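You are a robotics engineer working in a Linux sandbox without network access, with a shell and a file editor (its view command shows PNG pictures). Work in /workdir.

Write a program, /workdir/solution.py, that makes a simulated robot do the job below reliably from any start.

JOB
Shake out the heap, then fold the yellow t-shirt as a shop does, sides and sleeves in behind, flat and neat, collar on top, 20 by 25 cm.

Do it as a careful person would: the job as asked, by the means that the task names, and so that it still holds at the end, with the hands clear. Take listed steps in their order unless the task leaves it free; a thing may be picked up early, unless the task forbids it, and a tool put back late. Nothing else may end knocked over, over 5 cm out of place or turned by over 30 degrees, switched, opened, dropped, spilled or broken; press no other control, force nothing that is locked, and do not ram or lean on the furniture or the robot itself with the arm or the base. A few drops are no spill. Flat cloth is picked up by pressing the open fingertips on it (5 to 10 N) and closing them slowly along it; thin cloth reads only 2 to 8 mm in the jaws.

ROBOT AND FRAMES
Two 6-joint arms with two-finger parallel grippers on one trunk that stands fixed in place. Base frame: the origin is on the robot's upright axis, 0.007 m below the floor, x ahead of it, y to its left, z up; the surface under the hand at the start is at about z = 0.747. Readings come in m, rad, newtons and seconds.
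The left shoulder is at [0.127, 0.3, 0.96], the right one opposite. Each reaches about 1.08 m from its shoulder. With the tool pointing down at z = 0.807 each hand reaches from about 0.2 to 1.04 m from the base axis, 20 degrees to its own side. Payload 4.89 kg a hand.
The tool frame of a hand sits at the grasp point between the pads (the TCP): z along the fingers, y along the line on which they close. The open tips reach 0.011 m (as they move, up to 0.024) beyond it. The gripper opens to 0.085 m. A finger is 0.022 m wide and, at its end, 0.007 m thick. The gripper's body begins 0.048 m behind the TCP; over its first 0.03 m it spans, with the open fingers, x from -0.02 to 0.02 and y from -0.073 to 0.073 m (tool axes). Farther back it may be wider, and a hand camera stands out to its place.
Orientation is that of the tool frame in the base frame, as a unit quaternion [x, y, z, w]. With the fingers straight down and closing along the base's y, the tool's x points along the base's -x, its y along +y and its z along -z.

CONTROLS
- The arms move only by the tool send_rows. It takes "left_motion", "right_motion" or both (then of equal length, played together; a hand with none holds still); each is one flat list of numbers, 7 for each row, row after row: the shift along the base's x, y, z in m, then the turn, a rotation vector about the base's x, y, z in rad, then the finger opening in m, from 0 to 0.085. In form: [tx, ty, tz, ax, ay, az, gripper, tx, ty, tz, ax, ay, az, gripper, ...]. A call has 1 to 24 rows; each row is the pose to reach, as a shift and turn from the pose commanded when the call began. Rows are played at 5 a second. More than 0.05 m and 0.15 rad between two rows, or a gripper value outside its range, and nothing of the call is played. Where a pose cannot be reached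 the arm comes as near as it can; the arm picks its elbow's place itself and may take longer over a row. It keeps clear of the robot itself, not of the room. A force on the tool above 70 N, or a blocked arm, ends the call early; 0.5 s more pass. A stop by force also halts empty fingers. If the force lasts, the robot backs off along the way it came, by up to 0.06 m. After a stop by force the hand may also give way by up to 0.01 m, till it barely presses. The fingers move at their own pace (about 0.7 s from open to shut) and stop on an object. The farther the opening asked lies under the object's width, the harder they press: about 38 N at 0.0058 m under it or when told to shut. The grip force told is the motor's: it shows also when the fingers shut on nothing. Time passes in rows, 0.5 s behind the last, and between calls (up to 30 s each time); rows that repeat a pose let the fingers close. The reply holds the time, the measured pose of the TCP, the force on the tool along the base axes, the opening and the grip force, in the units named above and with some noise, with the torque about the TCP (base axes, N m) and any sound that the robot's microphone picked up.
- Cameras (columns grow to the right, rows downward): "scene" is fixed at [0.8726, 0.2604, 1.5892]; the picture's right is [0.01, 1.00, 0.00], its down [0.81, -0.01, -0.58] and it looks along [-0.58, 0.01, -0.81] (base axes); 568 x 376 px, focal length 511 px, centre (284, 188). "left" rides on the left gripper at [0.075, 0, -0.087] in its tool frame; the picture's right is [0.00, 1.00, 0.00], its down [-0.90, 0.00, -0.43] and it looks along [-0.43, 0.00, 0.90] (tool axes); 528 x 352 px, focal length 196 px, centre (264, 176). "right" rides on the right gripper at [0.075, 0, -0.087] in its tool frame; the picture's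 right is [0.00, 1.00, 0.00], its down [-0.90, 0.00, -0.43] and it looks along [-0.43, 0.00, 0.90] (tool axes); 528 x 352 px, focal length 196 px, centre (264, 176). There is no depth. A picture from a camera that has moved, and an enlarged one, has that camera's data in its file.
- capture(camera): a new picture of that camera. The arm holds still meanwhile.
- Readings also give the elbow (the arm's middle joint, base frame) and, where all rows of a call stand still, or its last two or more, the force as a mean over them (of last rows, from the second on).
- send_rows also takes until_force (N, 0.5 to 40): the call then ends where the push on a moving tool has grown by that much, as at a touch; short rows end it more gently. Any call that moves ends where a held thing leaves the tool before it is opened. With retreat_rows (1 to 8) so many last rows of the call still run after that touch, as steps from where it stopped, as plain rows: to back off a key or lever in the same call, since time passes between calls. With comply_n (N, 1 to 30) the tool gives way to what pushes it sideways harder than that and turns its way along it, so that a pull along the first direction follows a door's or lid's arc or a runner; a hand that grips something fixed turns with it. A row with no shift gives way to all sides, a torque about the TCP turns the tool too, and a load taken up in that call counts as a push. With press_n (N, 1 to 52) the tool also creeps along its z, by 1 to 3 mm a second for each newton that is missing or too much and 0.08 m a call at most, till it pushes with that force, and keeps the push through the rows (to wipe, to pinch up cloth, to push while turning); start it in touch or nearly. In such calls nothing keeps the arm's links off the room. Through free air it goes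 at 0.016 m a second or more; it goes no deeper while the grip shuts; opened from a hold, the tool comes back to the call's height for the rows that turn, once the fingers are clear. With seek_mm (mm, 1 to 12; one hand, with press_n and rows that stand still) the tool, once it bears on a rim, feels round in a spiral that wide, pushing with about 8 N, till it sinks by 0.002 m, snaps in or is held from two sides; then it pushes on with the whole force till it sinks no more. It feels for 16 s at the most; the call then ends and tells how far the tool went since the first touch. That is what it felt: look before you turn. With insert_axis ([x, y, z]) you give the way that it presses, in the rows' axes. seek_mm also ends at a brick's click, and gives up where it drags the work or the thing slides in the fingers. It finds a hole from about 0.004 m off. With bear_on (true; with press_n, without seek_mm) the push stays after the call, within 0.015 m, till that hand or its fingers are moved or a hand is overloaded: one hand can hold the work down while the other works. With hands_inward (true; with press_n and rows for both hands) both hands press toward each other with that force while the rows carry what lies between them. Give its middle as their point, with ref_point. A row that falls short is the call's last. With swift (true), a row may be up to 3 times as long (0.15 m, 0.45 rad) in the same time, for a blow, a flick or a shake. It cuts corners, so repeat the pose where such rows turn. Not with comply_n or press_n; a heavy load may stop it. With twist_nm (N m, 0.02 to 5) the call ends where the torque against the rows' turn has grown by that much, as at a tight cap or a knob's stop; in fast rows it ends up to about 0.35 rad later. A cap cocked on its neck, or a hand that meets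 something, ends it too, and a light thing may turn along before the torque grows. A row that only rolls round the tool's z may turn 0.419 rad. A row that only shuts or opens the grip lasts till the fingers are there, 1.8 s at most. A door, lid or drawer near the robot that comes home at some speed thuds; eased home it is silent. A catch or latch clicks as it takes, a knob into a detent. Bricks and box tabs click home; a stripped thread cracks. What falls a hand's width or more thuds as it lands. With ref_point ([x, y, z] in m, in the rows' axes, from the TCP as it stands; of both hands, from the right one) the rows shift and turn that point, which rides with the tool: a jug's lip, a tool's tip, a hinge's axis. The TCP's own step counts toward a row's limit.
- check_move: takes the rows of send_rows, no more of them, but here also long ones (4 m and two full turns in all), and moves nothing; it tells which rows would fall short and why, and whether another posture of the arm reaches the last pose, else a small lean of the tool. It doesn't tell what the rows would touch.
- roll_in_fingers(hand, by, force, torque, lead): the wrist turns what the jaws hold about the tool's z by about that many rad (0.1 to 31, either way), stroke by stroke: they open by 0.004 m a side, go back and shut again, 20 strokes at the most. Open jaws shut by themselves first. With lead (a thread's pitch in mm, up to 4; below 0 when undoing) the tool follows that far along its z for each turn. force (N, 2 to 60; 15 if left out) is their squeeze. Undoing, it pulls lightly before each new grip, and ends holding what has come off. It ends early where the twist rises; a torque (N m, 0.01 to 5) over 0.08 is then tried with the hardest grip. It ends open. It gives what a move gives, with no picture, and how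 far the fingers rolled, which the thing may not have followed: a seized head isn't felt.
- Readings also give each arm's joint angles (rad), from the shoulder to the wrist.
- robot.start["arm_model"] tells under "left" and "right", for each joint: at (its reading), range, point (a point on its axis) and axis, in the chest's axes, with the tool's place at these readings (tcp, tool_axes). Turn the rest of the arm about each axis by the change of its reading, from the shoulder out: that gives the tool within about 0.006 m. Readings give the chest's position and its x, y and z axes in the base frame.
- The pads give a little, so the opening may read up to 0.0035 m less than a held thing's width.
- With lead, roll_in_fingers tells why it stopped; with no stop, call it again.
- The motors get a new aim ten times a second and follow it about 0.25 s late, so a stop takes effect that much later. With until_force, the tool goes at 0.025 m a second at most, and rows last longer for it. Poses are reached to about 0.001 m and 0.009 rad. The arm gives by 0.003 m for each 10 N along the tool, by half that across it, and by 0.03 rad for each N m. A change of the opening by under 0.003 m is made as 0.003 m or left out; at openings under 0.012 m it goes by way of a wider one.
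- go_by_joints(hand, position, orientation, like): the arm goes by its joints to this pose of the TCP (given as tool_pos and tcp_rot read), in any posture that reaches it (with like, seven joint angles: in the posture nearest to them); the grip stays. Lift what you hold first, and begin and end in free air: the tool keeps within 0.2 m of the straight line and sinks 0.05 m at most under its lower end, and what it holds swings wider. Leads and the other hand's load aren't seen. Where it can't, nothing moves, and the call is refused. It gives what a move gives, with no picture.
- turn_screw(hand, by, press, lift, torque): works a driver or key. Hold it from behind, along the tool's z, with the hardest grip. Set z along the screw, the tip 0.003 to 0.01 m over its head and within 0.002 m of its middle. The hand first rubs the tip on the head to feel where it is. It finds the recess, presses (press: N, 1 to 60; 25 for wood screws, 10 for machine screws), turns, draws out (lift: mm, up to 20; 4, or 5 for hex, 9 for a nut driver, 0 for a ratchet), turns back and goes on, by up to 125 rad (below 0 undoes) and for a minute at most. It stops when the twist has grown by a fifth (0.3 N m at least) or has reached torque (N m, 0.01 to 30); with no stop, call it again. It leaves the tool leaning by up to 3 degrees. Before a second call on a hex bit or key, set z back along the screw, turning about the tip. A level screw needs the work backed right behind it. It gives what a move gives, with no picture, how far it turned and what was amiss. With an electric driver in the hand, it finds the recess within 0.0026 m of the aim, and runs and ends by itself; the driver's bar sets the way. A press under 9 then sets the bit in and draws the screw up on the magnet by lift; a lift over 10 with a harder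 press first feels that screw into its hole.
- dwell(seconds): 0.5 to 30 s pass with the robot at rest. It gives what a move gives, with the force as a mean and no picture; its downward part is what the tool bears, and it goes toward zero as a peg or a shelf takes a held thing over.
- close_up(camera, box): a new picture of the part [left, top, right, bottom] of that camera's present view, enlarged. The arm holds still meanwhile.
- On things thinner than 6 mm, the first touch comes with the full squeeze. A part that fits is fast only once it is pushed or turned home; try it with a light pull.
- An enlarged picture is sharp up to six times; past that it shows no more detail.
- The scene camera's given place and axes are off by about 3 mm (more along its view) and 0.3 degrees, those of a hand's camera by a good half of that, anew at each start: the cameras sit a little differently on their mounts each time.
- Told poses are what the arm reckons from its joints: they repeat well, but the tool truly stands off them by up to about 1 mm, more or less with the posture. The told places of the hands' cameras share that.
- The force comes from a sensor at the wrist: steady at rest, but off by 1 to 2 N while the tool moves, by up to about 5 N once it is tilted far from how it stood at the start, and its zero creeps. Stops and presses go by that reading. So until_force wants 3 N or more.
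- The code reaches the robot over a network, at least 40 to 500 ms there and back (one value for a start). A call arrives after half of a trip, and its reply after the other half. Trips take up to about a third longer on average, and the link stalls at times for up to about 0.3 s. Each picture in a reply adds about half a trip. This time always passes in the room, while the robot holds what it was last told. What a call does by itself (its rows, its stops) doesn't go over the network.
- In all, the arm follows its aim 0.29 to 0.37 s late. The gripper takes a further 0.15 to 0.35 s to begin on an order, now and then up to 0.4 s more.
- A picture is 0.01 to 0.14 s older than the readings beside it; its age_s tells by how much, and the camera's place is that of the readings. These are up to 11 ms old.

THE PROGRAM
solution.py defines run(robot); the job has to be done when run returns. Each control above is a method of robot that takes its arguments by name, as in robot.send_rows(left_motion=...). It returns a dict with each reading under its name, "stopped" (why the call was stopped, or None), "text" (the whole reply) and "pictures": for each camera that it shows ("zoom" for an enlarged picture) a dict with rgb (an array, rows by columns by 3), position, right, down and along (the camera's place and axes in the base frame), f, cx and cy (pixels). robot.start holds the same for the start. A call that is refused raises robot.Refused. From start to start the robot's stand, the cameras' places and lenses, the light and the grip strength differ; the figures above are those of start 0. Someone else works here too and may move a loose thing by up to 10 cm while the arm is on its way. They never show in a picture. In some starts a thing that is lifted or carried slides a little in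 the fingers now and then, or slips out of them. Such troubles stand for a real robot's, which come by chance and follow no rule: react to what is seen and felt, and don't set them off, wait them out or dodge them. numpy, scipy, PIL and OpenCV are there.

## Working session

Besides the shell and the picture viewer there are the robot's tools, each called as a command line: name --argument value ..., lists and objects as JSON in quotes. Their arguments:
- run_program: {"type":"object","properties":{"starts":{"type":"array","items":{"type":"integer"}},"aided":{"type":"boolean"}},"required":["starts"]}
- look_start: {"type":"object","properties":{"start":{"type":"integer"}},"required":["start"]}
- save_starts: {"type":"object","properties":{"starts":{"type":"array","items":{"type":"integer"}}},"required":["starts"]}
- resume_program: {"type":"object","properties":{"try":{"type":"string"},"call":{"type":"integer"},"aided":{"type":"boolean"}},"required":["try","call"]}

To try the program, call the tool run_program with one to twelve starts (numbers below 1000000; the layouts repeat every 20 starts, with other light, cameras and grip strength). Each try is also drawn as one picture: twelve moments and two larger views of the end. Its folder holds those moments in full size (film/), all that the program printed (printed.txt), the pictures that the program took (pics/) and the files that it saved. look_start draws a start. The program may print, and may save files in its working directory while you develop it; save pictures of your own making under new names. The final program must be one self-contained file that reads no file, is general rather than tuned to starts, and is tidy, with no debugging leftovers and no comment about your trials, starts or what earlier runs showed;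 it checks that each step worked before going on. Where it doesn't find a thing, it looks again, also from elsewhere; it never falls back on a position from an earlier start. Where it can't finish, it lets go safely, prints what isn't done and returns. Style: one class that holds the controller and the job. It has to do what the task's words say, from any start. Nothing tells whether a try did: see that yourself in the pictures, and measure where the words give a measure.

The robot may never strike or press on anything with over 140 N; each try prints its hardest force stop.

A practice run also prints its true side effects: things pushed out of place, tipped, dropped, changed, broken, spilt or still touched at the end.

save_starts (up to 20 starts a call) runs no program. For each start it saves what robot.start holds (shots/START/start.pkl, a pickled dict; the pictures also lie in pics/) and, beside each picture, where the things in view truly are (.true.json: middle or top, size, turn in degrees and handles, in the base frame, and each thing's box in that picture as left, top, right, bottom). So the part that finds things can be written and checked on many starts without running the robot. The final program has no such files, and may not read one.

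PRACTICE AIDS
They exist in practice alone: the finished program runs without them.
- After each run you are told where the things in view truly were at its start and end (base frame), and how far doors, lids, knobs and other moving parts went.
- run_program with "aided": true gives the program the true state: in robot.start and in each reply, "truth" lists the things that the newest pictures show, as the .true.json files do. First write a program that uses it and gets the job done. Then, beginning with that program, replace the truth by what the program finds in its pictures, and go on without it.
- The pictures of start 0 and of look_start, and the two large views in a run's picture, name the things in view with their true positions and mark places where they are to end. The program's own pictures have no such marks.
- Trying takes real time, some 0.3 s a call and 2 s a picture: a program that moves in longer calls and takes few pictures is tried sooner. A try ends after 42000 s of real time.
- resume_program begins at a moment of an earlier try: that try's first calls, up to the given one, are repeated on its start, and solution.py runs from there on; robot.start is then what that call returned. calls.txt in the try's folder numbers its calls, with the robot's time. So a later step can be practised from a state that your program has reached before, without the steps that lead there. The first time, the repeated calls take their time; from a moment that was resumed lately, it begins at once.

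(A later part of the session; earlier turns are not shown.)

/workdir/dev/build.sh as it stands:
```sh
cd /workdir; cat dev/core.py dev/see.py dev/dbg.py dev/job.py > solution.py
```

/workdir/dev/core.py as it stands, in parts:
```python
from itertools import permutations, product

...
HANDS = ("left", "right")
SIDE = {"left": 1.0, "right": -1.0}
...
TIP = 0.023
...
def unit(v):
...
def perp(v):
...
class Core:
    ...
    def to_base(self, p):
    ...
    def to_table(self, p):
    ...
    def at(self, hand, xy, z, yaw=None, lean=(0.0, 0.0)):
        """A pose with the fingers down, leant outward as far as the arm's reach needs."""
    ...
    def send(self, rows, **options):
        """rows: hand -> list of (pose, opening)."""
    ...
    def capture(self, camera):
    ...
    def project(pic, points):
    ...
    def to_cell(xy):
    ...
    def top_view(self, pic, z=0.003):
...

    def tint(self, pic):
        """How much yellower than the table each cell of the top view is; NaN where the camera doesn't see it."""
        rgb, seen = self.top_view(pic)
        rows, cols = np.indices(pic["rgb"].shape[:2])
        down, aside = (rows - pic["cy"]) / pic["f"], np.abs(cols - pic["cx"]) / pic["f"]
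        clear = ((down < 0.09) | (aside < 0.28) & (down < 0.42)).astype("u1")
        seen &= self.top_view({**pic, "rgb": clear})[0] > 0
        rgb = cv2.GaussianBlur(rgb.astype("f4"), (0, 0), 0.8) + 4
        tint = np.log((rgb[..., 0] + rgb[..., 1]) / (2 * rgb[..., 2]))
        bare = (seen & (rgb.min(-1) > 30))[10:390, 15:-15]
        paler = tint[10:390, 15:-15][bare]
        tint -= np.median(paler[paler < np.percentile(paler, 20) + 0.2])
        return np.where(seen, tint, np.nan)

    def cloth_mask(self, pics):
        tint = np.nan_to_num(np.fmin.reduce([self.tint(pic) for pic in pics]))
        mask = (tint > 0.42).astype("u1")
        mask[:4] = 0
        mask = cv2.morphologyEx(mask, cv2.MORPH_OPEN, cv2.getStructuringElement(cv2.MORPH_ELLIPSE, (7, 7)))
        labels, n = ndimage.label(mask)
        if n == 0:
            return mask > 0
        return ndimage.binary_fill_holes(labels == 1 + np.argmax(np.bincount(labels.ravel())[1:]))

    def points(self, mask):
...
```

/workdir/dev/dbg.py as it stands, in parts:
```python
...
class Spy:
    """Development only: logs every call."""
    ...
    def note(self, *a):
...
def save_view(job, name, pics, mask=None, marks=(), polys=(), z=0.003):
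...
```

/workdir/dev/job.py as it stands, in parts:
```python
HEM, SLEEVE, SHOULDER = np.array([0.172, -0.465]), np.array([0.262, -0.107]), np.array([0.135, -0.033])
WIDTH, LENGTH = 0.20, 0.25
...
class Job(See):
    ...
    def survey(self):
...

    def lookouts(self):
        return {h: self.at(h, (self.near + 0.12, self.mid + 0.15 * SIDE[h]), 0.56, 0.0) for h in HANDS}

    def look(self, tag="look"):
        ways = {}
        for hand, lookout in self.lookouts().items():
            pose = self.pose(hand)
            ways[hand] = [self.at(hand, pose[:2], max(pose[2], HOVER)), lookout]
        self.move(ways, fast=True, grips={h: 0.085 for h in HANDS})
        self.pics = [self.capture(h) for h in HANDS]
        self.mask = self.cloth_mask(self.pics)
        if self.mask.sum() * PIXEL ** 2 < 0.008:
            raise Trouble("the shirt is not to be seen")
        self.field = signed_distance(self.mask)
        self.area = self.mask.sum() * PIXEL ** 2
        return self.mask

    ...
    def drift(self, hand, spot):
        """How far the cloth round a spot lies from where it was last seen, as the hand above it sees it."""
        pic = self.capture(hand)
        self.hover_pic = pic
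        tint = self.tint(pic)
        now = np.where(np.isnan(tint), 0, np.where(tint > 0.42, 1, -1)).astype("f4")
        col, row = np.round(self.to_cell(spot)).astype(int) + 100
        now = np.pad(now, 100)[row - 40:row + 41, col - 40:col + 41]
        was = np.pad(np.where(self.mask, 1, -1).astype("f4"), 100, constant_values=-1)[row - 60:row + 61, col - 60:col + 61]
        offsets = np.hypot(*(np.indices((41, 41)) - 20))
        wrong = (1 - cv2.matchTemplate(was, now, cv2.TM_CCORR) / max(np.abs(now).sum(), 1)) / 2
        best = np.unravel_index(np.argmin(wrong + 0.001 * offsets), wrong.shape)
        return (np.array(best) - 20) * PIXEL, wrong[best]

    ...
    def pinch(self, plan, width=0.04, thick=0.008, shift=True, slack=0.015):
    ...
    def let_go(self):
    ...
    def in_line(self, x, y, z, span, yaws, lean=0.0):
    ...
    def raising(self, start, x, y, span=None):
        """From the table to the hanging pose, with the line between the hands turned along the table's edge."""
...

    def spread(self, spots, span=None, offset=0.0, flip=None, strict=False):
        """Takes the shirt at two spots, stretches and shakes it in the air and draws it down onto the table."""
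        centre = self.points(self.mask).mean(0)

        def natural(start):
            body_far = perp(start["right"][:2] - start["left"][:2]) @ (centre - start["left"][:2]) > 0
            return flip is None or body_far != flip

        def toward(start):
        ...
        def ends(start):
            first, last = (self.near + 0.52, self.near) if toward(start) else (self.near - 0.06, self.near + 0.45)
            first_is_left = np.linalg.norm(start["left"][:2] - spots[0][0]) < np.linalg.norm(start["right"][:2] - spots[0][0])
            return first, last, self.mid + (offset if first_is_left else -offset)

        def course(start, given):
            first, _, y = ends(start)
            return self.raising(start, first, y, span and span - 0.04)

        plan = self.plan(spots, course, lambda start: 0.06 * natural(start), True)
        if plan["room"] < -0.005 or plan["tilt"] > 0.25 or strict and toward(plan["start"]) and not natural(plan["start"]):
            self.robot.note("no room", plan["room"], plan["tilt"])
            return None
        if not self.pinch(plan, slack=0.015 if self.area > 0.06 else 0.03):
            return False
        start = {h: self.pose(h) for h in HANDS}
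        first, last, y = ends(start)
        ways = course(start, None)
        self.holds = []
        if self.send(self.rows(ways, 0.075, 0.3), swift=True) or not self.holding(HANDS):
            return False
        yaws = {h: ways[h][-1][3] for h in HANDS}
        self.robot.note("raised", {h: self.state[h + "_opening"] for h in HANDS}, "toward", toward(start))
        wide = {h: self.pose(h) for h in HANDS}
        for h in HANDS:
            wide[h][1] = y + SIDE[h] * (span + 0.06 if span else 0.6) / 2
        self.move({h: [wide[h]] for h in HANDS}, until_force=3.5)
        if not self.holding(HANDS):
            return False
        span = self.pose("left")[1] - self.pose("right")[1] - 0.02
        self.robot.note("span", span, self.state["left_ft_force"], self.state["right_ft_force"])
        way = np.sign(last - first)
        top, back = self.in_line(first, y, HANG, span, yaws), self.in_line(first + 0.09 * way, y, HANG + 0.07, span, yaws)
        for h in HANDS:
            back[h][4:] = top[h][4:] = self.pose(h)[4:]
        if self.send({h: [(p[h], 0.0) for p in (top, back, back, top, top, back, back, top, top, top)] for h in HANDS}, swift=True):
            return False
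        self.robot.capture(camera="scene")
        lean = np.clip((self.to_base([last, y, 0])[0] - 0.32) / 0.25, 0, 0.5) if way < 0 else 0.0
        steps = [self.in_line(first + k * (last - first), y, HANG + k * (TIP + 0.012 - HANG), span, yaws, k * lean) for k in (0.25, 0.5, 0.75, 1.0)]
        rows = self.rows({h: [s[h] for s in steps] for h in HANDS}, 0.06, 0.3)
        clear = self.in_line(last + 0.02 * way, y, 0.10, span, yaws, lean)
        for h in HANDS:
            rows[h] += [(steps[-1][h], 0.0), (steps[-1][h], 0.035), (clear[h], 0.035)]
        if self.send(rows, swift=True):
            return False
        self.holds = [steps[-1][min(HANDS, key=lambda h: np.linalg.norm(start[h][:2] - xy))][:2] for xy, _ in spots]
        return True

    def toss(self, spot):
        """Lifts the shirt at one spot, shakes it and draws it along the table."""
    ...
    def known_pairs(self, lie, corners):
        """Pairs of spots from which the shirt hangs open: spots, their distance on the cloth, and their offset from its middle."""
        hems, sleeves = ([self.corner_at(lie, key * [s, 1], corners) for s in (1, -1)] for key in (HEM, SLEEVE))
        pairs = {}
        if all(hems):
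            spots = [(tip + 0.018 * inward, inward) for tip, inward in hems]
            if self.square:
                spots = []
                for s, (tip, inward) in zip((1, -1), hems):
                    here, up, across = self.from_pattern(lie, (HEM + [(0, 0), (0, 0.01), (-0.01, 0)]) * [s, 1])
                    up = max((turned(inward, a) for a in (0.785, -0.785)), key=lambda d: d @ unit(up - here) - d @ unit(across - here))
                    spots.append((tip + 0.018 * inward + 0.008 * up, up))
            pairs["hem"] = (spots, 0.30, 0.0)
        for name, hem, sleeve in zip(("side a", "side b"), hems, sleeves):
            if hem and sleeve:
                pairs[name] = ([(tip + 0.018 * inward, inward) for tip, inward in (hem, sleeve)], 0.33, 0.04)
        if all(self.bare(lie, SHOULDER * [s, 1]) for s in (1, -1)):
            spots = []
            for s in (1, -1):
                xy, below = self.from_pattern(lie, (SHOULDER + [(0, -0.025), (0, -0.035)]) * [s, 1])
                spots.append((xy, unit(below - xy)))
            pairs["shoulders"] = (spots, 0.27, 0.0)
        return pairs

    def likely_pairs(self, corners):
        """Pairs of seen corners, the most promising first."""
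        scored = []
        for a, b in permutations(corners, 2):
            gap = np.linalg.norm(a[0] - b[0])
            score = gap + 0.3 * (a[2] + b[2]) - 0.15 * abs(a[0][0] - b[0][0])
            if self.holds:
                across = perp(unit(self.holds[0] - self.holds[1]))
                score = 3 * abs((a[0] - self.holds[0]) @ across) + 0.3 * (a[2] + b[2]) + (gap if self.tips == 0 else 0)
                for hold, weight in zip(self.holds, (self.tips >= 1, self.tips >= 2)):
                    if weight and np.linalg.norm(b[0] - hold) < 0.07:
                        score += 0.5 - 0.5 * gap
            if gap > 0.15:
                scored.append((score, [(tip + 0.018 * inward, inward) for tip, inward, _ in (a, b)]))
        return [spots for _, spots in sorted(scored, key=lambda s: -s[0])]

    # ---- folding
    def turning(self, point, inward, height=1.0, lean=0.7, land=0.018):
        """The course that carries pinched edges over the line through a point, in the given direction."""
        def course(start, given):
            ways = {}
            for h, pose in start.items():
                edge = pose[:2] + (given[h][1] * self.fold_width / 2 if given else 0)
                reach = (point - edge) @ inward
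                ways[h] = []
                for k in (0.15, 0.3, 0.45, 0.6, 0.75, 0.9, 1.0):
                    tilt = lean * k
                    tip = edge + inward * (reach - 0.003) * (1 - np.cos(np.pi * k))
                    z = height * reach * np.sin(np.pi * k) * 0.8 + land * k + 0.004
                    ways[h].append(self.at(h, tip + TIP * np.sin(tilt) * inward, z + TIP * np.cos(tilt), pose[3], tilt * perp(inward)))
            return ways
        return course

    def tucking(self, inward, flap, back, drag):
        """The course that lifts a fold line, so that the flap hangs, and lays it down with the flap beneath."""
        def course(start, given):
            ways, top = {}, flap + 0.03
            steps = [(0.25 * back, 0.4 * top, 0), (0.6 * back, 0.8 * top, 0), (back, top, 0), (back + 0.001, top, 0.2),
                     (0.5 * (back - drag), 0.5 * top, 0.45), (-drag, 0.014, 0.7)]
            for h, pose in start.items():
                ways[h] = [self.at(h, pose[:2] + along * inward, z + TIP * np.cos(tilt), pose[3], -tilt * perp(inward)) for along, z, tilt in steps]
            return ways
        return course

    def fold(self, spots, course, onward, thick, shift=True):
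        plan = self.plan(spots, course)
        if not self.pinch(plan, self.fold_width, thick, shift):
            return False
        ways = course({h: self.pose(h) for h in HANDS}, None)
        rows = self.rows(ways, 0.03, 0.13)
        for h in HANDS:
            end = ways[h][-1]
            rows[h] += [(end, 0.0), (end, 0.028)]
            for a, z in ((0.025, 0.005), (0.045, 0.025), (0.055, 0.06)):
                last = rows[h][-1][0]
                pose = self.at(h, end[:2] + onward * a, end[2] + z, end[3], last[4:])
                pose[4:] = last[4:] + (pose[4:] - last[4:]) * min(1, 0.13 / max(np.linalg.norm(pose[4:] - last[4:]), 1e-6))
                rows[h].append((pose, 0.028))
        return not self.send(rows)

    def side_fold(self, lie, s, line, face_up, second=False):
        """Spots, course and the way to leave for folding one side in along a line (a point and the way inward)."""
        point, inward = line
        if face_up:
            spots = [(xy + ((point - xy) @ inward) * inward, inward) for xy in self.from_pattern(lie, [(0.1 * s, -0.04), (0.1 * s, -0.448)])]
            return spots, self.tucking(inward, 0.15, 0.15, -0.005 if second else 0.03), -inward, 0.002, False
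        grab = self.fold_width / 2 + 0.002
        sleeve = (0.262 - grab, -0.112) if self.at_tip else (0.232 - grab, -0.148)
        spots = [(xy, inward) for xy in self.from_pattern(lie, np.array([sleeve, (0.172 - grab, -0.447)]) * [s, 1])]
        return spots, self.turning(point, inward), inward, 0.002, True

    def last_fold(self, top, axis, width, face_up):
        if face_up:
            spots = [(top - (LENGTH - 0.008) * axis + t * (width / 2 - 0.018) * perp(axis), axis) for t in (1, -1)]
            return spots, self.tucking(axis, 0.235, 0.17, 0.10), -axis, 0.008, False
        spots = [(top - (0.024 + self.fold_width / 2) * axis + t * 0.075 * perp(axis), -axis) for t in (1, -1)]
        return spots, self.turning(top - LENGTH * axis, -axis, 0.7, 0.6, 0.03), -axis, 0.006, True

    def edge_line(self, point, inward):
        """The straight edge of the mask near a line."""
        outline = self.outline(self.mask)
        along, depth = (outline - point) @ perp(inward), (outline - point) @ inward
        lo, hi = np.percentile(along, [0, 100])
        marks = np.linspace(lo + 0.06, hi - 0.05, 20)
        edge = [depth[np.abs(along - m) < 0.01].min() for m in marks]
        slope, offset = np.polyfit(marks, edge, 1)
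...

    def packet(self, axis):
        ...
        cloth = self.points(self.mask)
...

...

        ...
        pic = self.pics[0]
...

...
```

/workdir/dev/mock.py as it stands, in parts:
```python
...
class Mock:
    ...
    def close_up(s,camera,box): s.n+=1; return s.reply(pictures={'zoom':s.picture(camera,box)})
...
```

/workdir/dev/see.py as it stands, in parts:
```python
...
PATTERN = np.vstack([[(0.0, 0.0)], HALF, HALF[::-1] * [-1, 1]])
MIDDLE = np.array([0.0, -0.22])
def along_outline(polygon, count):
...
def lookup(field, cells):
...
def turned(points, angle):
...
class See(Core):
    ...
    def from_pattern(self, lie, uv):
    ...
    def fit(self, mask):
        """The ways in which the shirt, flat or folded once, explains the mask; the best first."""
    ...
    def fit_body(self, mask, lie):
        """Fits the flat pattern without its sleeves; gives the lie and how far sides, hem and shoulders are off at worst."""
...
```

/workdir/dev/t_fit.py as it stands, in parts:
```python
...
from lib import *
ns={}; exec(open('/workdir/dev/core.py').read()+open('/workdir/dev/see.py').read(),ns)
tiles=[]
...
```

```bash
cd /workdir; cp dev/job.py dev/job_008.py; python - <<'E'
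import re
p='/workdir/dev/core.py'; s=open(p).read()
s=s.replace('''    def tint(self, pic):''','''    def tint(self, pic, z=0.003):''').replace('''rgb, seen = self.top_view(pic)
        rows''','''rgb, seen = self.top_view(pic, z)
        rows''').replace('''self.top_view({**pic, "rgb": clear})[0]''','''self.top_view({**pic, "rgb": clear}, z)[0]''')
s=s.replace('''def cloth_mask(self, pics):''','''def cloth_mask(self, pics, z=0.003):''').replace('[self.tint(pic) for pic in pics]','[self.tint(pic, z) for pic in pics]')
s=s.replace('from itertools import permutations, product','from itertools import combinations, permutations, product')
open(p,'w').write(s)

p='/workdir/dev/job.py'; s=open(p).read()
s=s.replace('''    def lookouts(self):
        return {h: self.at(h, (self.near + 0.12, self.mid + 0.15 * SIDE[h]), 0.56, 0.0) for h in HANDS}

    def look(self, tag="look"):
        ways = {}
        for hand, lookout in self.lookouts().items():
            pose = self.pose(hand)
''','''    def look(self, level=0.003, ahead=0.12):
        ways, self.level = {}, level
        for hand in HANDS:
            pose, lookout = self.pose(hand), self.at(hand, (self.near + ahead, self.mid + 0.15 * SIDE[hand]), 0.56, 0.0)
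''').replace('self.cloth_mask(self.pics)\n','self.cloth_mask(self.pics, level)\n').replace('tint = self.tint(pic)\n','tint = self.tint(pic, self.level)\n')
s=s.replace('''    def spread(self, spots, span=None, offset=0.0, flip=None, strict=False):''','''    def spread(self, spots, span=None, offset=0.0, flip=None, strict=False, width=0.04):''')
s=s.replace('''        plan = self.plan(spots, course, lambda start: 0.06 * natural(start), True)
''','''        def wish(start):
            if not strict or flip is not None:
                return 0.06 * natural(start)
            h0 = self.to_table(self.robot.truth["own_corners"][0])[:2]
            up = np.linalg.norm(start["left"][:2] - h0) < np.linalg.norm(start["right"][:2] - h0)
            return 0.055 * (up == self.want_up)

        plan = self.plan(spots, course, wish, True)
''')
s=s.replace('self.pinch(plan, slack=0.015 if','self.pinch(plan, width, slack=0.015 if')
s=s.replace('''        self.robot.capture(camera="scene")
''','')
s=s.replace('''        clear = self.in_line(last + 0.02 * way, y, 0.10, span, yaws, lean)
        for h in HANDS:
            rows[h] += [(steps[-1][h], 0.0), (steps[-1][h], 0.035), (clear[h], 0.035)]
''','''        for on, z, opening in ((0, 0.012, 0.0), (0, 0.012, 0.035), *([(0.04, 0.014, 0.035)] * (strict and self.sweep)), (0.02 + 0.03 * (strict and self.sweep), 0.08, 0.035)):
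            for h, pose in self.in_line(last + on * way, y, TIP + z, span, yaws, lean).items():
                rows[h].append((pose, opening))
''')
s=s.replace('''            spots = [(tip + 0.018 * inward, inward) for tip, inward in hems]
            if self.square:
                spots = []
                for s, (tip, inward) in zip((1, -1), hems):
                    here, up, across = self.from_pattern(lie, (HEM + [(0, 0), (0, 0.01), (-0.01, 0)]) * [s, 1])
                    up = max((turned(inward, a) for a in (0.785, -0.785)), key=lambda d: d @ unit(up - here) - d @ unit(across - here))
                    spots.append((tip + 0.018 * inward + 0.008 * up, up))
''','''            spots = []
            for s, (tip, inward) in zip((1, -1), hems):
                here, up, across = self.from_pattern(lie, (HEM + [(0, 0), (0, 0.01), (-0.01, 0)]) * [s, 1])
                up = max((turned(inward, a) for a in (0.785, -0.785)), key=lambda d: d @ unit(up - here) - d @ unit(across - here))
                spots.append((tip + 0.017 * inward + self.bite * up, up))
''')
s=s.replace('''    def likely_pairs(self, corners):''','''    def likely_hems(self, corners):
        """Pairs of square corners, not held last, with a straight edge as long as the hem between them."""
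        fresh = [c for c in corners if c[2] > 0.25 and all(np.linalg.norm(c[0] - hold) > 0.07 for hold in self.holds)]
        pairs = []
        for (a, into_a, _), (b, into_b, _) in combinations(fresh, 2):
            edge, off = unit(b - a), lookup(self.field, self.to_cell(np.linspace(a, b, 20)))
            up = perp(edge) * np.sign(perp(edge) @ into_a)
            square = min(into_a @ unit(up + edge), into_b @ unit(up - edge)) > np.cos(0.24)
            if 0.245 < np.linalg.norm(b - a) < 0.36 and square and -0.03 < off.min() and off.max() < 0.005:
                pairs.append([(tip + 0.017 * inward + self.bite * up, up) for tip, inward in ((a, into_a), (b, into_b))])
        return pairs

    def likely_pairs(self, corners):''')
a=s.index('    # ---- folding'); 
s=s[:a]+'''    # ---- folding
    def turning(self, point, inward, height=0.8, lean=0.7, land=0.018):
        """The course that carries pinched edges over the line through a point, in the given direction."""
        def course(start, given):
            ways = {}
            for h, pose in start.items():
                edge = pose[:2] + (given[h][1] * self.fold_width / 2 if given else 0)
                reach = (point - edge) @ inward
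                ways[h] = []
                for k in (0.15, 0.3, 0.45, 0.6, 0.75, 0.9, 1.0):
                    tilt = lean * k
                    tip = edge + inward * (reach - 0.003) * (1 - np.cos(np.pi * k))
                    z = height * reach * np.sin(np.pi * k) + land * k + 0.004
                    ways[h].append(self.at(h, tip + TIP * np.sin(tilt) * inward, z + TIP * np.cos(tilt), pose[3], tilt * perp(inward)))
            return ways
        return course

    def tucking(self, inward, flap, back, drag, land=0.014):
        """The course that lifts a fold line, so that the flap hangs, and lays it down with the flap beneath."""
        def course(start, given):
            ways, top = {}, flap + 0.02
            steps = [(0.25 * back, 0.4 * top, 0), (0.6 * back, 0.8 * top, 0), (back, top, 0.1), (back + 0.001, top, 0.3),
                     (0.5 * (back - drag), 0.5 * (top + land), 0.5), (-drag, land, 0.7)]
            for h, pose in start.items():
                ways[h] = [self.at(h, pose[:2] + along * inward, z + TIP * np.cos(tilt), pose[3], -tilt * perp(inward)) for along, z, tilt in steps]
            return ways
        return course

    def fold(self, spots, course, onward, thick, shift=True, width=None):
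        plan = self.plan(spots, course)
        if not self.pinch(plan, width or self.fold_width, thick, shift):
            return False
        ways = course({h: self.pose(h) for h in HANDS}, None)
        rows = self.rows(ways, 0.035, 0.13)
        apex, count = int(np.argmax([p[2] for p, _ in rows["left"]])) + 1, len(rows["left"])
        for h in HANDS:
            end = ways[h][-1]
            rows[h] += [(end, 0.028)]
            for a, z in ((0.025, 0.002), (0.045, 0.02), (0.055, 0.06)):
                last = rows[h][-1][0]
                pose = self.at(h, end[:2] + onward * a, end[2] + z, end[3], last[4:])
                pose[4:] = last[4:] + (pose[4:] - last[4:]) * min(1, 0.13 / max(np.linalg.norm(pose[4:] - last[4:]), 1e-6))
                rows[h].append((pose, 0.028))
        for part, tag in ((slice(0, apex), "apex"), (slice(apex, count), "down"), (slice(count, None), None)):
            if self.send({h: r[part] for h, r in rows.items()}):
                return False
            if tag:
                self.peek(tag)
        return True

    def rim(self, point, way, half=0.011):
        """Where the line through a point leaves the cloth, going the given way."""
        cloth = self.points(self.mask) - point
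        return point + way * (cloth[np.abs(cloth @ perp(way)) < half] @ way).max(initial=0.0)

    def side_fold(self, point, inward, axis, face_up, second=False):
        """Spots, course and the way to leave for folding one side in along the line through a point."""
        outline = self.outline(self.mask)
        out, up = (point - outline) @ inward, outline @ axis - (outline @ axis).max()
        if face_up:
            spots = [(self.rim(point, way, 0.003) - 0.016 * way, inward) for way in (axis, -axis)]
            flap = out.max() - self.fold_width / 2
            return spots, self.tucking(inward, flap, flap, self.drags[second]), -inward, 0.002, False
        grab = self.fold_width / 2 - 0.003
        sleeve = outline[np.argmax(np.where((up > -0.18) & (up < -0.07), out + 0.3 * up, -1))] - 0.008 * axis
        hem = outline[np.argmax(out - up - 9 * (up > -0.3))] + 0.013 * axis
        spots = [(self.rim(xy + 0.03 * inward, -inward, 0.003) + grab * inward, inward) for xy in (sleeve, hem)]
        return spots, self.turning(point, inward), inward, 0.002, True

    def last_fold(self, centre, axis, length, face_up):
        line = centre + (length / 2 - LENGTH) * axis
        if face_up:
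            spots = [(self.rim(line + 0.004 * axis, way) - 0.018 * way, axis) for way in (perp(axis), -perp(axis))]
            return spots, self.tucking(axis, length - LENGTH - 0.01, 0.19, 0.05, 0.025), -axis, 0.008, False, 0.045
        way = -axis if self.hem_first else axis
        spots = [(self.rim(centre + t * 0.073 * perp(axis), way, 0.003) - (self.fold_width / 2 - 0.001) * way, -way) for t in (1, -1)]
        return spots, self.turning(line, -way, 0.6, 0.6, 0.03), -way, 0.006, True

    def turn_over(self, centre, axis):
        spots = [(self.rim(centre + t * 0.075 * perp(axis), -axis) + 0.026 * axis, axis) for t in (1, -1)]

        def course(start, given):
            steps = [(0.03, 0.12, 0), (-0.02, 0.24, 0), (-0.14, 0.27, 0), (-0.141, 0.27, 0.2), (-0.02, 0.15, 0.45), (0.12, 0.03, 0.7)]
            return {h: [self.at(h, pose[:2] + along * axis, z + TIP * np.cos(tilt), pose[3], tilt * perp(axis)) for along, z, tilt in steps]
                    for h, pose in start.items()}
        return spots, course, axis, 0.012, True, 0.055

    def edge_line(self, point, inward):
        """The straight edge of the mask near a line."""
        outline = self.outline(self.mask)
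        along, depth = (outline - point) @ perp(inward), (outline - point) @ inward
        marks = np.linspace(along.min() + 0.06, along.max() - 0.06, 20)
        edge = [depth[np.abs(along - m) < 0.01].min() for m in marks]
        slope, offset = np.polyfit(marks, edge, 1)
        return point + offset * inward, unit(inward - slope * perp(inward)), np.abs(edge - slope * marks - offset).max()

    def packet(self, axis):
        """Centre, axis, length and width of the mask, and how well it fills that rectangle."""
        cloth = self.points(self.mask)
        angle = np.radians(cv2.minAreaRect(cloth.astype("f4"))[2])
        axis = max((turned(np.array([1.0, 0]), angle + k * np.pi / 2) for k in range(4)), key=lambda d: d @ axis)
        (a, b), (c, d) = (np.percentile(cloth @ way, [0.05, 99.95]) for way in (axis, perp(axis)))
        return (a + b) / 2 * axis + (c + d) / 2 * perp(axis), axis, b - a, d - c, self.area / ((b - a) * (d - c))

    def show(self, tag, marks=(), lie=None):
        polys = [] if lie is None else [self.from_pattern(lie, along_outline(PATTERN, 200))]
        save_view(self, tag, self.pics, self.mask, marks, polys, self.level)

    def zoom(self, xy, size, tag, camera="left", z=0.0):
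        pic = self.pics[0] if camera == "left" else self.robot.start["pictures"]["scene"]
        u, v = self.project(pic, self.to_base([*xy, z]))
        half = size * pic["f"] / np.linalg.norm(self.to_base([*xy, z]) - pic["position"])
        box = [max(u - 1.5 * half, 0), max(v - half, 0), min(u + 1.5 * half, 2 * pic["cx"] - 1), min(v + half, 2 * pic["cy"] - 1)]
        close = self.robot.close_up(camera=camera, box=[int(b) for b in box])["pictures"]["zoom"]
        pickle.dump(dict(pic=close, turn=self.turn.as_rotvec(), origin=self.origin, truth=self.robot.truth, xy=xy, lie=getattr(self, "lie", None)), open(f"z{self.robot.n:03d}_{tag}.pkl", "wb"))
        cv2.imwrite(f"z{self.robot.n:03d}_{tag}.png", close["rgb"][..., ::-1])
        return close

    def peek(self, tag):
        pic = self.capture("scene")
        cv2.imwrite(f"s{self.robot.n:03d}_{tag}.png", pic["rgb"][..., ::-1])

    def fold_up(self, lie, face_up):
        across, axis = turned(np.array([1.0, 0]), lie[2]), turned(np.array([0, 1.0]), lie[2])
        centre = self.from_pattern(lie, [MIDDLE])[0]
        s = 1 if across[0] > 0 else -1
        line = centre + s * across * WIDTH / 2, -s * across
        folds = [self.side_fold(centre + t * across * WIDTH / 2, -t * across, axis, face_up) for t in (s, -s)]
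        plans = [self.plan(*f[:2]) for f in folds]
        self.robot.note("fold plans", [(round(float(p["room"]), 3), round(float(p["tilt"]), 2)) for p in plans])
        if any(p["room"] < -0.005 or p["tilt"] > 0.16 for p in plans):
            return None
        self.robot.note("FOLD face_up", face_up)
        self.show("fold0", [xy for xy, _ in folds[0][0]], lie); self.zoom(lie[:2], 0.28, "fold0")
        if not self.fold(*folds[0]):
            return False
        self.look(0.008)
        point, inward, bend = self.edge_line(*line)
        axis = perp(inward) * np.sign(perp(inward) @ axis)
        waist = point - 0.12 * axis
        rest = (self.rim(waist, inward) - waist) @ inward
        self.robot.note("first fold: off", (point - line[0]) @ line[1], "turn", float(line[1] @ perp(inward)), "bend", bend, "rest", rest)
        second = self.side_fold(point + WIDTH * inward, -inward, axis, face_up, True)
        self.show("fold1", [xy for xy, _ in second[0]], lie); self.zoom(lie[:2], 0.28, "fold1")
        if not 0.24 < rest < 0.32 or not self.fold(*second):
            return False
        self.look(0.01)
        centre, axis, length, width, fill = self.packet(axis)
        self.robot.note("second fold", length, width, fill)
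        last = self.last_fold(centre, axis, length, face_up)
        self.show("fold2", [xy for xy, _ in last[0]], lie); self.zoom(centre, 0.28, "fold2")
        if width > 0.28 or not self.fold(*last):
            return False
        self.look(0.018, 0.2)
        centre, axis, length, width, fill = self.packet(axis)
        self.robot.note("DONE", length, width, fill)
        self.show("fold3"); self.zoom(centre, 0.18, "fold3"); self.zoom(centre, 0.18, "side3", "scene")
        if self.hem_first and not face_up:
            if not self.fold(*self.turn_over(centre, axis)):
                return False
            self.look(0.018, 0.2)
            centre, axis, length, width, fill = self.packet(axis)
            self.robot.note("DONE", length, width, fill)
            self.show("fold4"); self.zoom(centre, 0.18, "fold4"); self.zoom(centre, 0.18, "side4", "scene")
        return True

    def face_up(self):
        c = np.array(self.robot.truth["own_corners"])[:, :2]
        return bool(perp(c[2] - c[0]) @ (c[3] - c[1]) > 0)

    def go(self):
        k = STARTS.index(self.robot.number) if self.robot.number in STARTS else 0
        self.want_up, self.hem_first, self.sweep = False, k % 2 == 1, k // 2 % 2 == 0
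        self.bite, self.fold_width = (0.007, 0.001)[k % 2], (0.04, 0.032)[k // 4 % 2]
        self.drags = (0.03, 0.0) if k % 2 else (0.01, 0.01)
        self.robot.note("variant", self.want_up, "hem_first", self.hem_first, "sweep", self.sweep, self.bite, self.fold_width, self.drags)
        self.moved, self.tips, best, stale, last = False, 0, 0.0, 0, None
        self.survey()
        for attempt in range(20):
            self.look()
            corners, fits = self.corners(), self.fit(self.mask)
            cost, lie = fits[0]
            flat_cost, flat = next(f for f in fits if f[1][4] > 5)
            is_flat = False
            if flat_cost < 0.012:
                flat, off = self.fit_body(self.mask, flat)
                is_flat = bool((off < [0.018, 0.04, 0.025]).all())
                self.lie = flat
                self.zoom(self.from_pattern(flat, [(0, -0.04)])[0], 0.09, "neck")
                self.robot.note("body", off)
            self.robot.note("LOOK area", self.area, "cost", cost, "flat", flat_cost, is_flat, "open", self.robot.truth and self.robot.truth["lies_open"])
            if is_flat:
                cost, lie = 0.0, flat
                done = self.fold_up(lie, self.face_up()) if abs(np.sin(lie[2])) > 0.94 else None
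                if done is not None:
                    if not done:
                        self.robot.note("FAILED")
                        self.let_go(); self.look(); self.show("end")
                    return
            if self.state["time_s"] > CAP:
                self.show("end", [], lie)
                return
            stale = 0 if self.area > best + 0.005 or is_flat else stale + 1
            best = max(best, self.area)
            pairs = self.known_pairs(lie, corners) if cost < 0.009 else {}
            options = [("hem", *pairs.pop("hem"))] if "hem" in pairs else []
            options += [("hem", spots, 0.30, 0.0) for spots in self.likely_hems(corners)]
            options += [(name, *pair) for name, pair in pairs.items() if cost < 0.007]
            options += [("corners", spots, None, 0.0) for spots in self.likely_pairs(corners)[:6] if stale < 3]
            done = None
            for name, spots, span, offset in options:
                self.robot.note("TRY", name)
                self.show(name.replace(" ", ""), [xy for xy, _ in spots], lie if cost < 0.01 else None)
                had_holds = bool(self.holds)
                done = self.spread(spots, span, offset, None, name == "hem", 0.034 + self.bite if name == "hem" else 0.04)
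                if done is not None:
                    last = name
                    self.tips = (2 if name != "corners" else self.tips + had_holds) if done else 0
                    break
            if done is None:
                tip, inward, _ = corners[np.random.default_rng(attempt).integers(min(len(corners), 4))]
                self.robot.note("TOSS"); self.show("toss", [tip])
                done, best, stale, self.tips, last = self.toss((tip + 0.018 * inward, inward)), 0.0, 0, 0, None
            if not done:
                self.robot.note("FAILED")
                self.let_go()


STARTS = [0, 1, 2, 3, 4, 5, 6, 10, 11, 13, 14, 7]
CAP = 110


def run(robot):
    Job(Spy(robot)).go()
'''
open(p,'w').write(s)
E
sh dev/build.sh; time python dev/mock.py 0 1 2 3 4 5 2>&1 | tail -30
```

```text
0 sim 96.8 awake 57 calls 78 {'room': 0.012, 'stretch': 0.798} []
    TRY corners | TRY hem | fold plans [(0.06, 0.0), (0.084, 0.0)] | FOLD face_up False | DONE 0.246 0.196 0.972
1 sim 120.0 awake 75 calls 90 {'room': 0.044, 'stretch': 0.799} []
    TRY hem | TRY hem | fold plans [(0.069, 0.0), (0.098, 0.18)] | TRY hem | fold plans [(0.075, 0.0), (0.09, 0.14)] | FOLD face_up True | DONE 0.246 0.196 0.961
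2 sim 120.4 awake 74 calls 90 {'room': 0.02, 'stretch': 0.8} []
    TRY corners | TRY side b | TRY hem | fold plans [(0.106, 0.0), (0.084, 0.0)] | FOLD face_up False | DONE 0.248 0.196 0.969
3 sim 92.2 awake 52 calls 80 {'room': 0.026, 'stretch': 0.8} []
    TRY corners | fold plans [(0.117, 0.0), (0.101, 0.0)] | FOLD face_up False | DONE 0.258 0.198 0.959 | DONE 0.152 0.198 0.942
4 sim 97.2 awake 57 calls 77 {'room': -0.002, 'stretch': 0.8} [(21, 'room', -0.002)]
    TRY corners | TRY hem | fold plans [(0.079, 0.0), (0.11, 0.0)] | FOLD face_up False | DONE 0.25 0.196 0.973
5 sim 115.0 awake 69 calls 93 {'room': 0.026, 'stretch': 0.8} []
    TRY corners | TRY hem | fold plans [(0.089, 0.0), (0.111, 0.0)] | FOLD face_up False | DONE 0.256 0.196 0.971 | DONE 0.152 0.196 0.947
real	0m34.222s
user	0m44.695s
sys	0m2.207s
```

```bash
cd /workdir; python dev/mock.py 6 7 10 11 13 14 2>&1 | tail -30; SEED=1 python dev/mock.py 0 1 2 3 4 5 6 7 10 11 13 14 2>&1 | tail -30
```

```text
6 sim 121.0 awake 75 calls 90 {'room': 0.026, 'stretch': 0.8} []
    TRY corners | TRY side a | TRY hem | fold plans [(0.112, 0.0), (0.106, 0.0)] | FOLD face_up False | DONE 0.245 0.196 0.967
7 sim 113.4 awake 75 calls 72 {'room': 0.044, 'stretch': 0.799} []
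    TRY corners | TRY hem | fold plans [(0.072, 0.0), (0.082, 0.18)] | TRY hem | fold plans [(0.072, 0.0), (0.082, 0.18)] | TRY hem | fold plans [(0.072, 0.0), (0.082, 0.18)] | TRY hem | fold plans [(0.072, 0.0), (0.082, 0.18)]
10 sim 134.6 awake 83 calls 105 {'room': 0.026, 'stretch': 0.8} []
    TRY corners | TRY side a | TRY hem | fold plans [(0.106, 0.0), (0.113, 0.0)] | FOLD face_up False | DONE 0.259 0.196 0.959 | DONE 0.152 0.196 0.947
11 sim 96.2 awake 57 calls 78 {'room': 0.039, 'stretch': 0.8} []
    TRY corners | TRY hem | fold plans [(0.073, 0.0), (0.11, 0.05)] | FOLD face_up True | DONE 0.249 0.198 0.954
13 sim 112.8 awake 68 calls 92 {'room': 0.026, 'stretch': 0.8} []
    TRY hem | TRY hem | fold plans [(0.061, 0.0), (0.081, 0.0)] | FOLD face_up False | DONE 0.258 0.194 0.972 | DONE 0.152 0.194 0.949
14 sim 98.2 awake 58 calls 77 {'room': 0.026, 'stretch': 0.8} []
    TRY corners | TRY hem | fold plans [(0.125, 0.0), (0.092, 0.0)] | FOLD face_up False | DONE 0.254 0.194 0.953
0 sim 96.4 awake 57 calls 77 {'room': 0.008, 'stretch': 0.799} []
    TRY corners | TRY hem | fold plans [(0.061, 0.0), (0.085, 0.0)] | FOLD face_up False | DONE 0.248 0.196 0.97
1 sim 133.0 awake 83 calls 105 {'room': 0.026, 'stretch': 0.8} []
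    TRY corners | TRY side b | TRY hem | fold plans [(0.09, 0.0), (0.063, 0.0)] | FOLD face_up False | DONE 0.258 0.194 0.97 | DONE 0.152 0.194 0.947
2 sim 119.0 awake 73 calls 91 {'room': 0.028, 'stretch': 0.8} []
    TRY corners | TRY side a | TRY hem | fold plans [(0.106, 0.0), (0.084, 0.0)] | FOLD face_up False | DONE 0.248 0.196 0.969
3 sim 133.2 awake 81 calls 105 {'room': 0.026, 'stretch': 0.8} []
    TRY corners | TRY side a | TRY hem | fold plans [(0.118, 0.0), (0.098, 0.0)] | FOLD face_up False | DONE 0.258 0.196 0.971 | DONE 0.152 0.196 0.948
4 sim 97.2 awake 58 calls 77 {'room': 0.023, 'stretch': 0.799} []
    TRY corners | TRY hem | fold plans [(0.108, 0.0), (0.074, 0.0)] | FOLD face_up False | DONE 0.248 0.198 0.957
5 sim 114.0 awake 76 calls 72 {'room': 0.013, 'stretch': 0.8} []
    TRY corners | TRY hem | fold plans [(0.07, 0.22), (0.093, 0.0)] | TRY hem | fold plans [(0.075, 0.18), (0.093, 0.0)] | TRY hem | fold plans [(0.077, 0.22), (0.091, 0.0)] | TRY hem | fold plans [(0.077, 0.22), (0.091, 0.0)]
6 sim 97.8 awake 57 calls 77 {'room': -0.004, 'stretch': 0.799} [(21, 'room', -0.004)]
    TRY corners | TRY hem | fold plans [(0.104, 0.0), (0.113, 0.0)] | FOLD face_up False | DONE 0.249 0.198 0.964
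7 sim 113.8 awake 69 calls 92 {'room': 0.026, 'stretch': 0.799} []
    TRY corners | TRY hem | fold plans [(0.056, 0.0), (0.06, 0.0)] | FOLD face_up False | DONE 0.259 0.196 0.959 | DONE 0.152 0.196 0.947
10 sim 133.0 awake 82 calls 105 {'room': 0.026, 'stretch': 0.8} []
    TRY corners | TRY hem | no room -0.006 0.0 | TRY side a | TRY hem | fold plans [(0.104, 0.0), (0.113, 0.0)] | FOLD face_up False | DONE 0.258 0.196 0.971 | DONE 0.152 0.196 0.948
11 sim 97.2 awake 57 calls 77 {'room': 0.048, 'stretch': 0.8} []
    TRY corners | TRY hem | fold plans [(0.073, 0.0), (0.11, 0.05)] | FOLD face_up True | DONE 0.249 0.198 0.954
13 sim 135.6 awake 85 calls 106 {'room': -0.051, 'stretch': 0.8} [(30, 'room', -0.051)]
    TRY corners | TRY side a | TRY hem | fold plans [(0.062, 0.0), (0.082, 0.0)] | FOLD face_up False | DONE 0.258 0.196 0.964 | DONE 0.152 0.196 0.95
14 sim 94.8 awake 55 calls 78 {'room': 0.026, 'stretch': 0.798} []
    TRY corners | TRY hem | fold plans [(0.093, 0.0), (0.125, 0.0)] | FOLD face_up False | DONE 0.246 0.196 0.963
```

```bash
cd /workdir; grep -n -B8 -A3 '^#30 ' /tmp/mock/start13/log.txt | grep -v truth | cut -c1-250
```

```text
41-#25 real 3 cpu 0.1 sim 38.4 send_rows {'right_motion': 3, 'left_motion': 3} | l [0.7250542929940993, 0.06710702430632573, 0.773] F[0.0, 0.0, 0.0] o0.04 g0.0 | r [0.4798228645442798, -0.18164738225116858, 0.773] F[0.0, 0.0, 0.0] o0.04 g0.0
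42-#26 real 3 cpu 0.0 sim 41.4 send_rows {'right_motion': 7, 'left_motion': 7, 'press_n': 7.0} | l [0.70554323428008, 0.07150231586185293, 0.773] F[0.0, 0.0, 0.0] o0.004 g0.0 | r [0.47393041605649733, -0.16253510737822816, 0.773] F[0.0, 0.0, 0.0] o0.
43-pinched {'right': (0.031, 0.004), 'left': (0.031, 0.004)}
44-#27 real 3 cpu 0.0 sim 44.4 send_rows {'left_motion': 11, 'right_motion': 11, 'swift': True} | l [0.8392088465200633, 0.2932634676941933, 1.272] F[0.0, 0.0, 0.0] o0.004 g0.0 | r [0.8942412523162926, -0.011069723198848275, 1.272] F[0.0, 0.0, 0.0] o
45-raised {'left': 0.004, 'right': 0.004} toward True
46-#28 real 3 cpu 0.0 sim 47.0 send_rows {'left_motion': 1, 'right_motion': 1, 'until_force': 3.5} | l [0.832026058050779, 0.33298480828869925, 1.272] F[0.0, 0.0, 0.0] o0.004 g0.0 | r [0.9014240407855771, -0.05079106379335416, 1.272] F[0.0, 0.0, 0.0]
47-span 0.37 [0.0, 0.0, 0.0] [0.0, 0.0, 0.0]
48-#29 real 3 cpu 0.0 sim 49.8 send_rows {'left_motion': 10, 'right_motion': 10, 'swift': True} | l [0.8338054935055172, 0.3231444013122363, 1.272] F[0.0, 0.0, 0.0] o0.004 g0.0 | r [0.8996446053308387, -0.040950656816891196, 1.272] F[0.0, 0.0, 0.0] o
49:#30 real 3 cpu 0.0 sim 53.6 send_rows {'left_motion': 15, 'right_motion': 15, 'swift': True} | l [0.30242351677652013, 0.22705488675636176, 0.845] F[0.0, 0.0, 0.0] o0.035 g0.0 | r [0.36826262860184156, -0.13704017137276578, 0.845] F[0.0, 0.0, 0.0]
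50-#31 real 3 cpu 0.0 sim 56.0 send_rows {'left_motion': 8, 'right_motion': 8, 'swift': True} | l [0.4392994967196316, 0.2568871866109311, 1.302] F[0.0, 0.0, 0.0] o0.085 g0.0 | r [0.49268256036178415, -0.03832502268295618, 1.302] F[0.0, 0.0, 0.0] o0.
51-#32 real 3 cpu 0.0 sim 56.0 capture {'camera': 'left'}
```

```bash
cd /workdir; python - <<'E'
p='/workdir/dev/job.py'; s=open(p).read()
s=s.replace('''            first, _, y = ends(start)
            return self.raising(start, first, y, span and span - 0.04)
''','''            first, last, y = ends(start)
            ways = self.raising(start, first, y, span and span - 0.04)
            if given:
                for h, pose in self.in_line(last, y, TIP, span or 0.35, {h: w[-1][3] for h, w in ways.items()}).items():
                    ways[h].append(pose)
            return ways
''').replace('p["tilt"] > 0.16 for p in plans','p["tilt"] > 0.25 for p in plans')
open(p,'w').write(s)
E
sh dev/build.sh; SEED=1 python dev/mock.py 5 13 10 6 2>&1 | tail -30
```

```text
5 sim 97.0 awake 58 calls 77 {'room': 0.013, 'stretch': 0.799} []
    TRY corners | TRY hem | fold plans [(0.07, 0.22), (0.093, 0.0)] | FOLD face_up True | DONE 0.246 0.196 0.969
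13 sim 135.2 awake 85 calls 106 {'room': 0.026, 'stretch': 0.8} []
    TRY corners | TRY side a | TRY hem | fold plans [(0.062, 0.0), (0.082, 0.0)] | FOLD face_up False | DONE 0.258 0.196 0.964 | DONE 0.152 0.196 0.95
10 sim 133.0 awake 82 calls 105 {'room': 0.026, 'stretch': 0.8} []
    TRY corners | TRY hem | no room -0.006 0.0 | TRY side a | TRY hem | fold plans [(0.104, 0.0), (0.113, 0.0)] | FOLD face_up False | DONE 0.258 0.196 0.971 | DONE 0.152 0.196 0.948
6 sim 97.8 awake 57 calls 77 {'room': -0.004, 'stretch': 0.799} [(21, 'room', -0.004)]
    TRY corners | TRY hem | fold plans [(0.104, 0.0), (0.113, 0.0)] | FOLD face_up False | DONE 0.249 0.198 0.964
```

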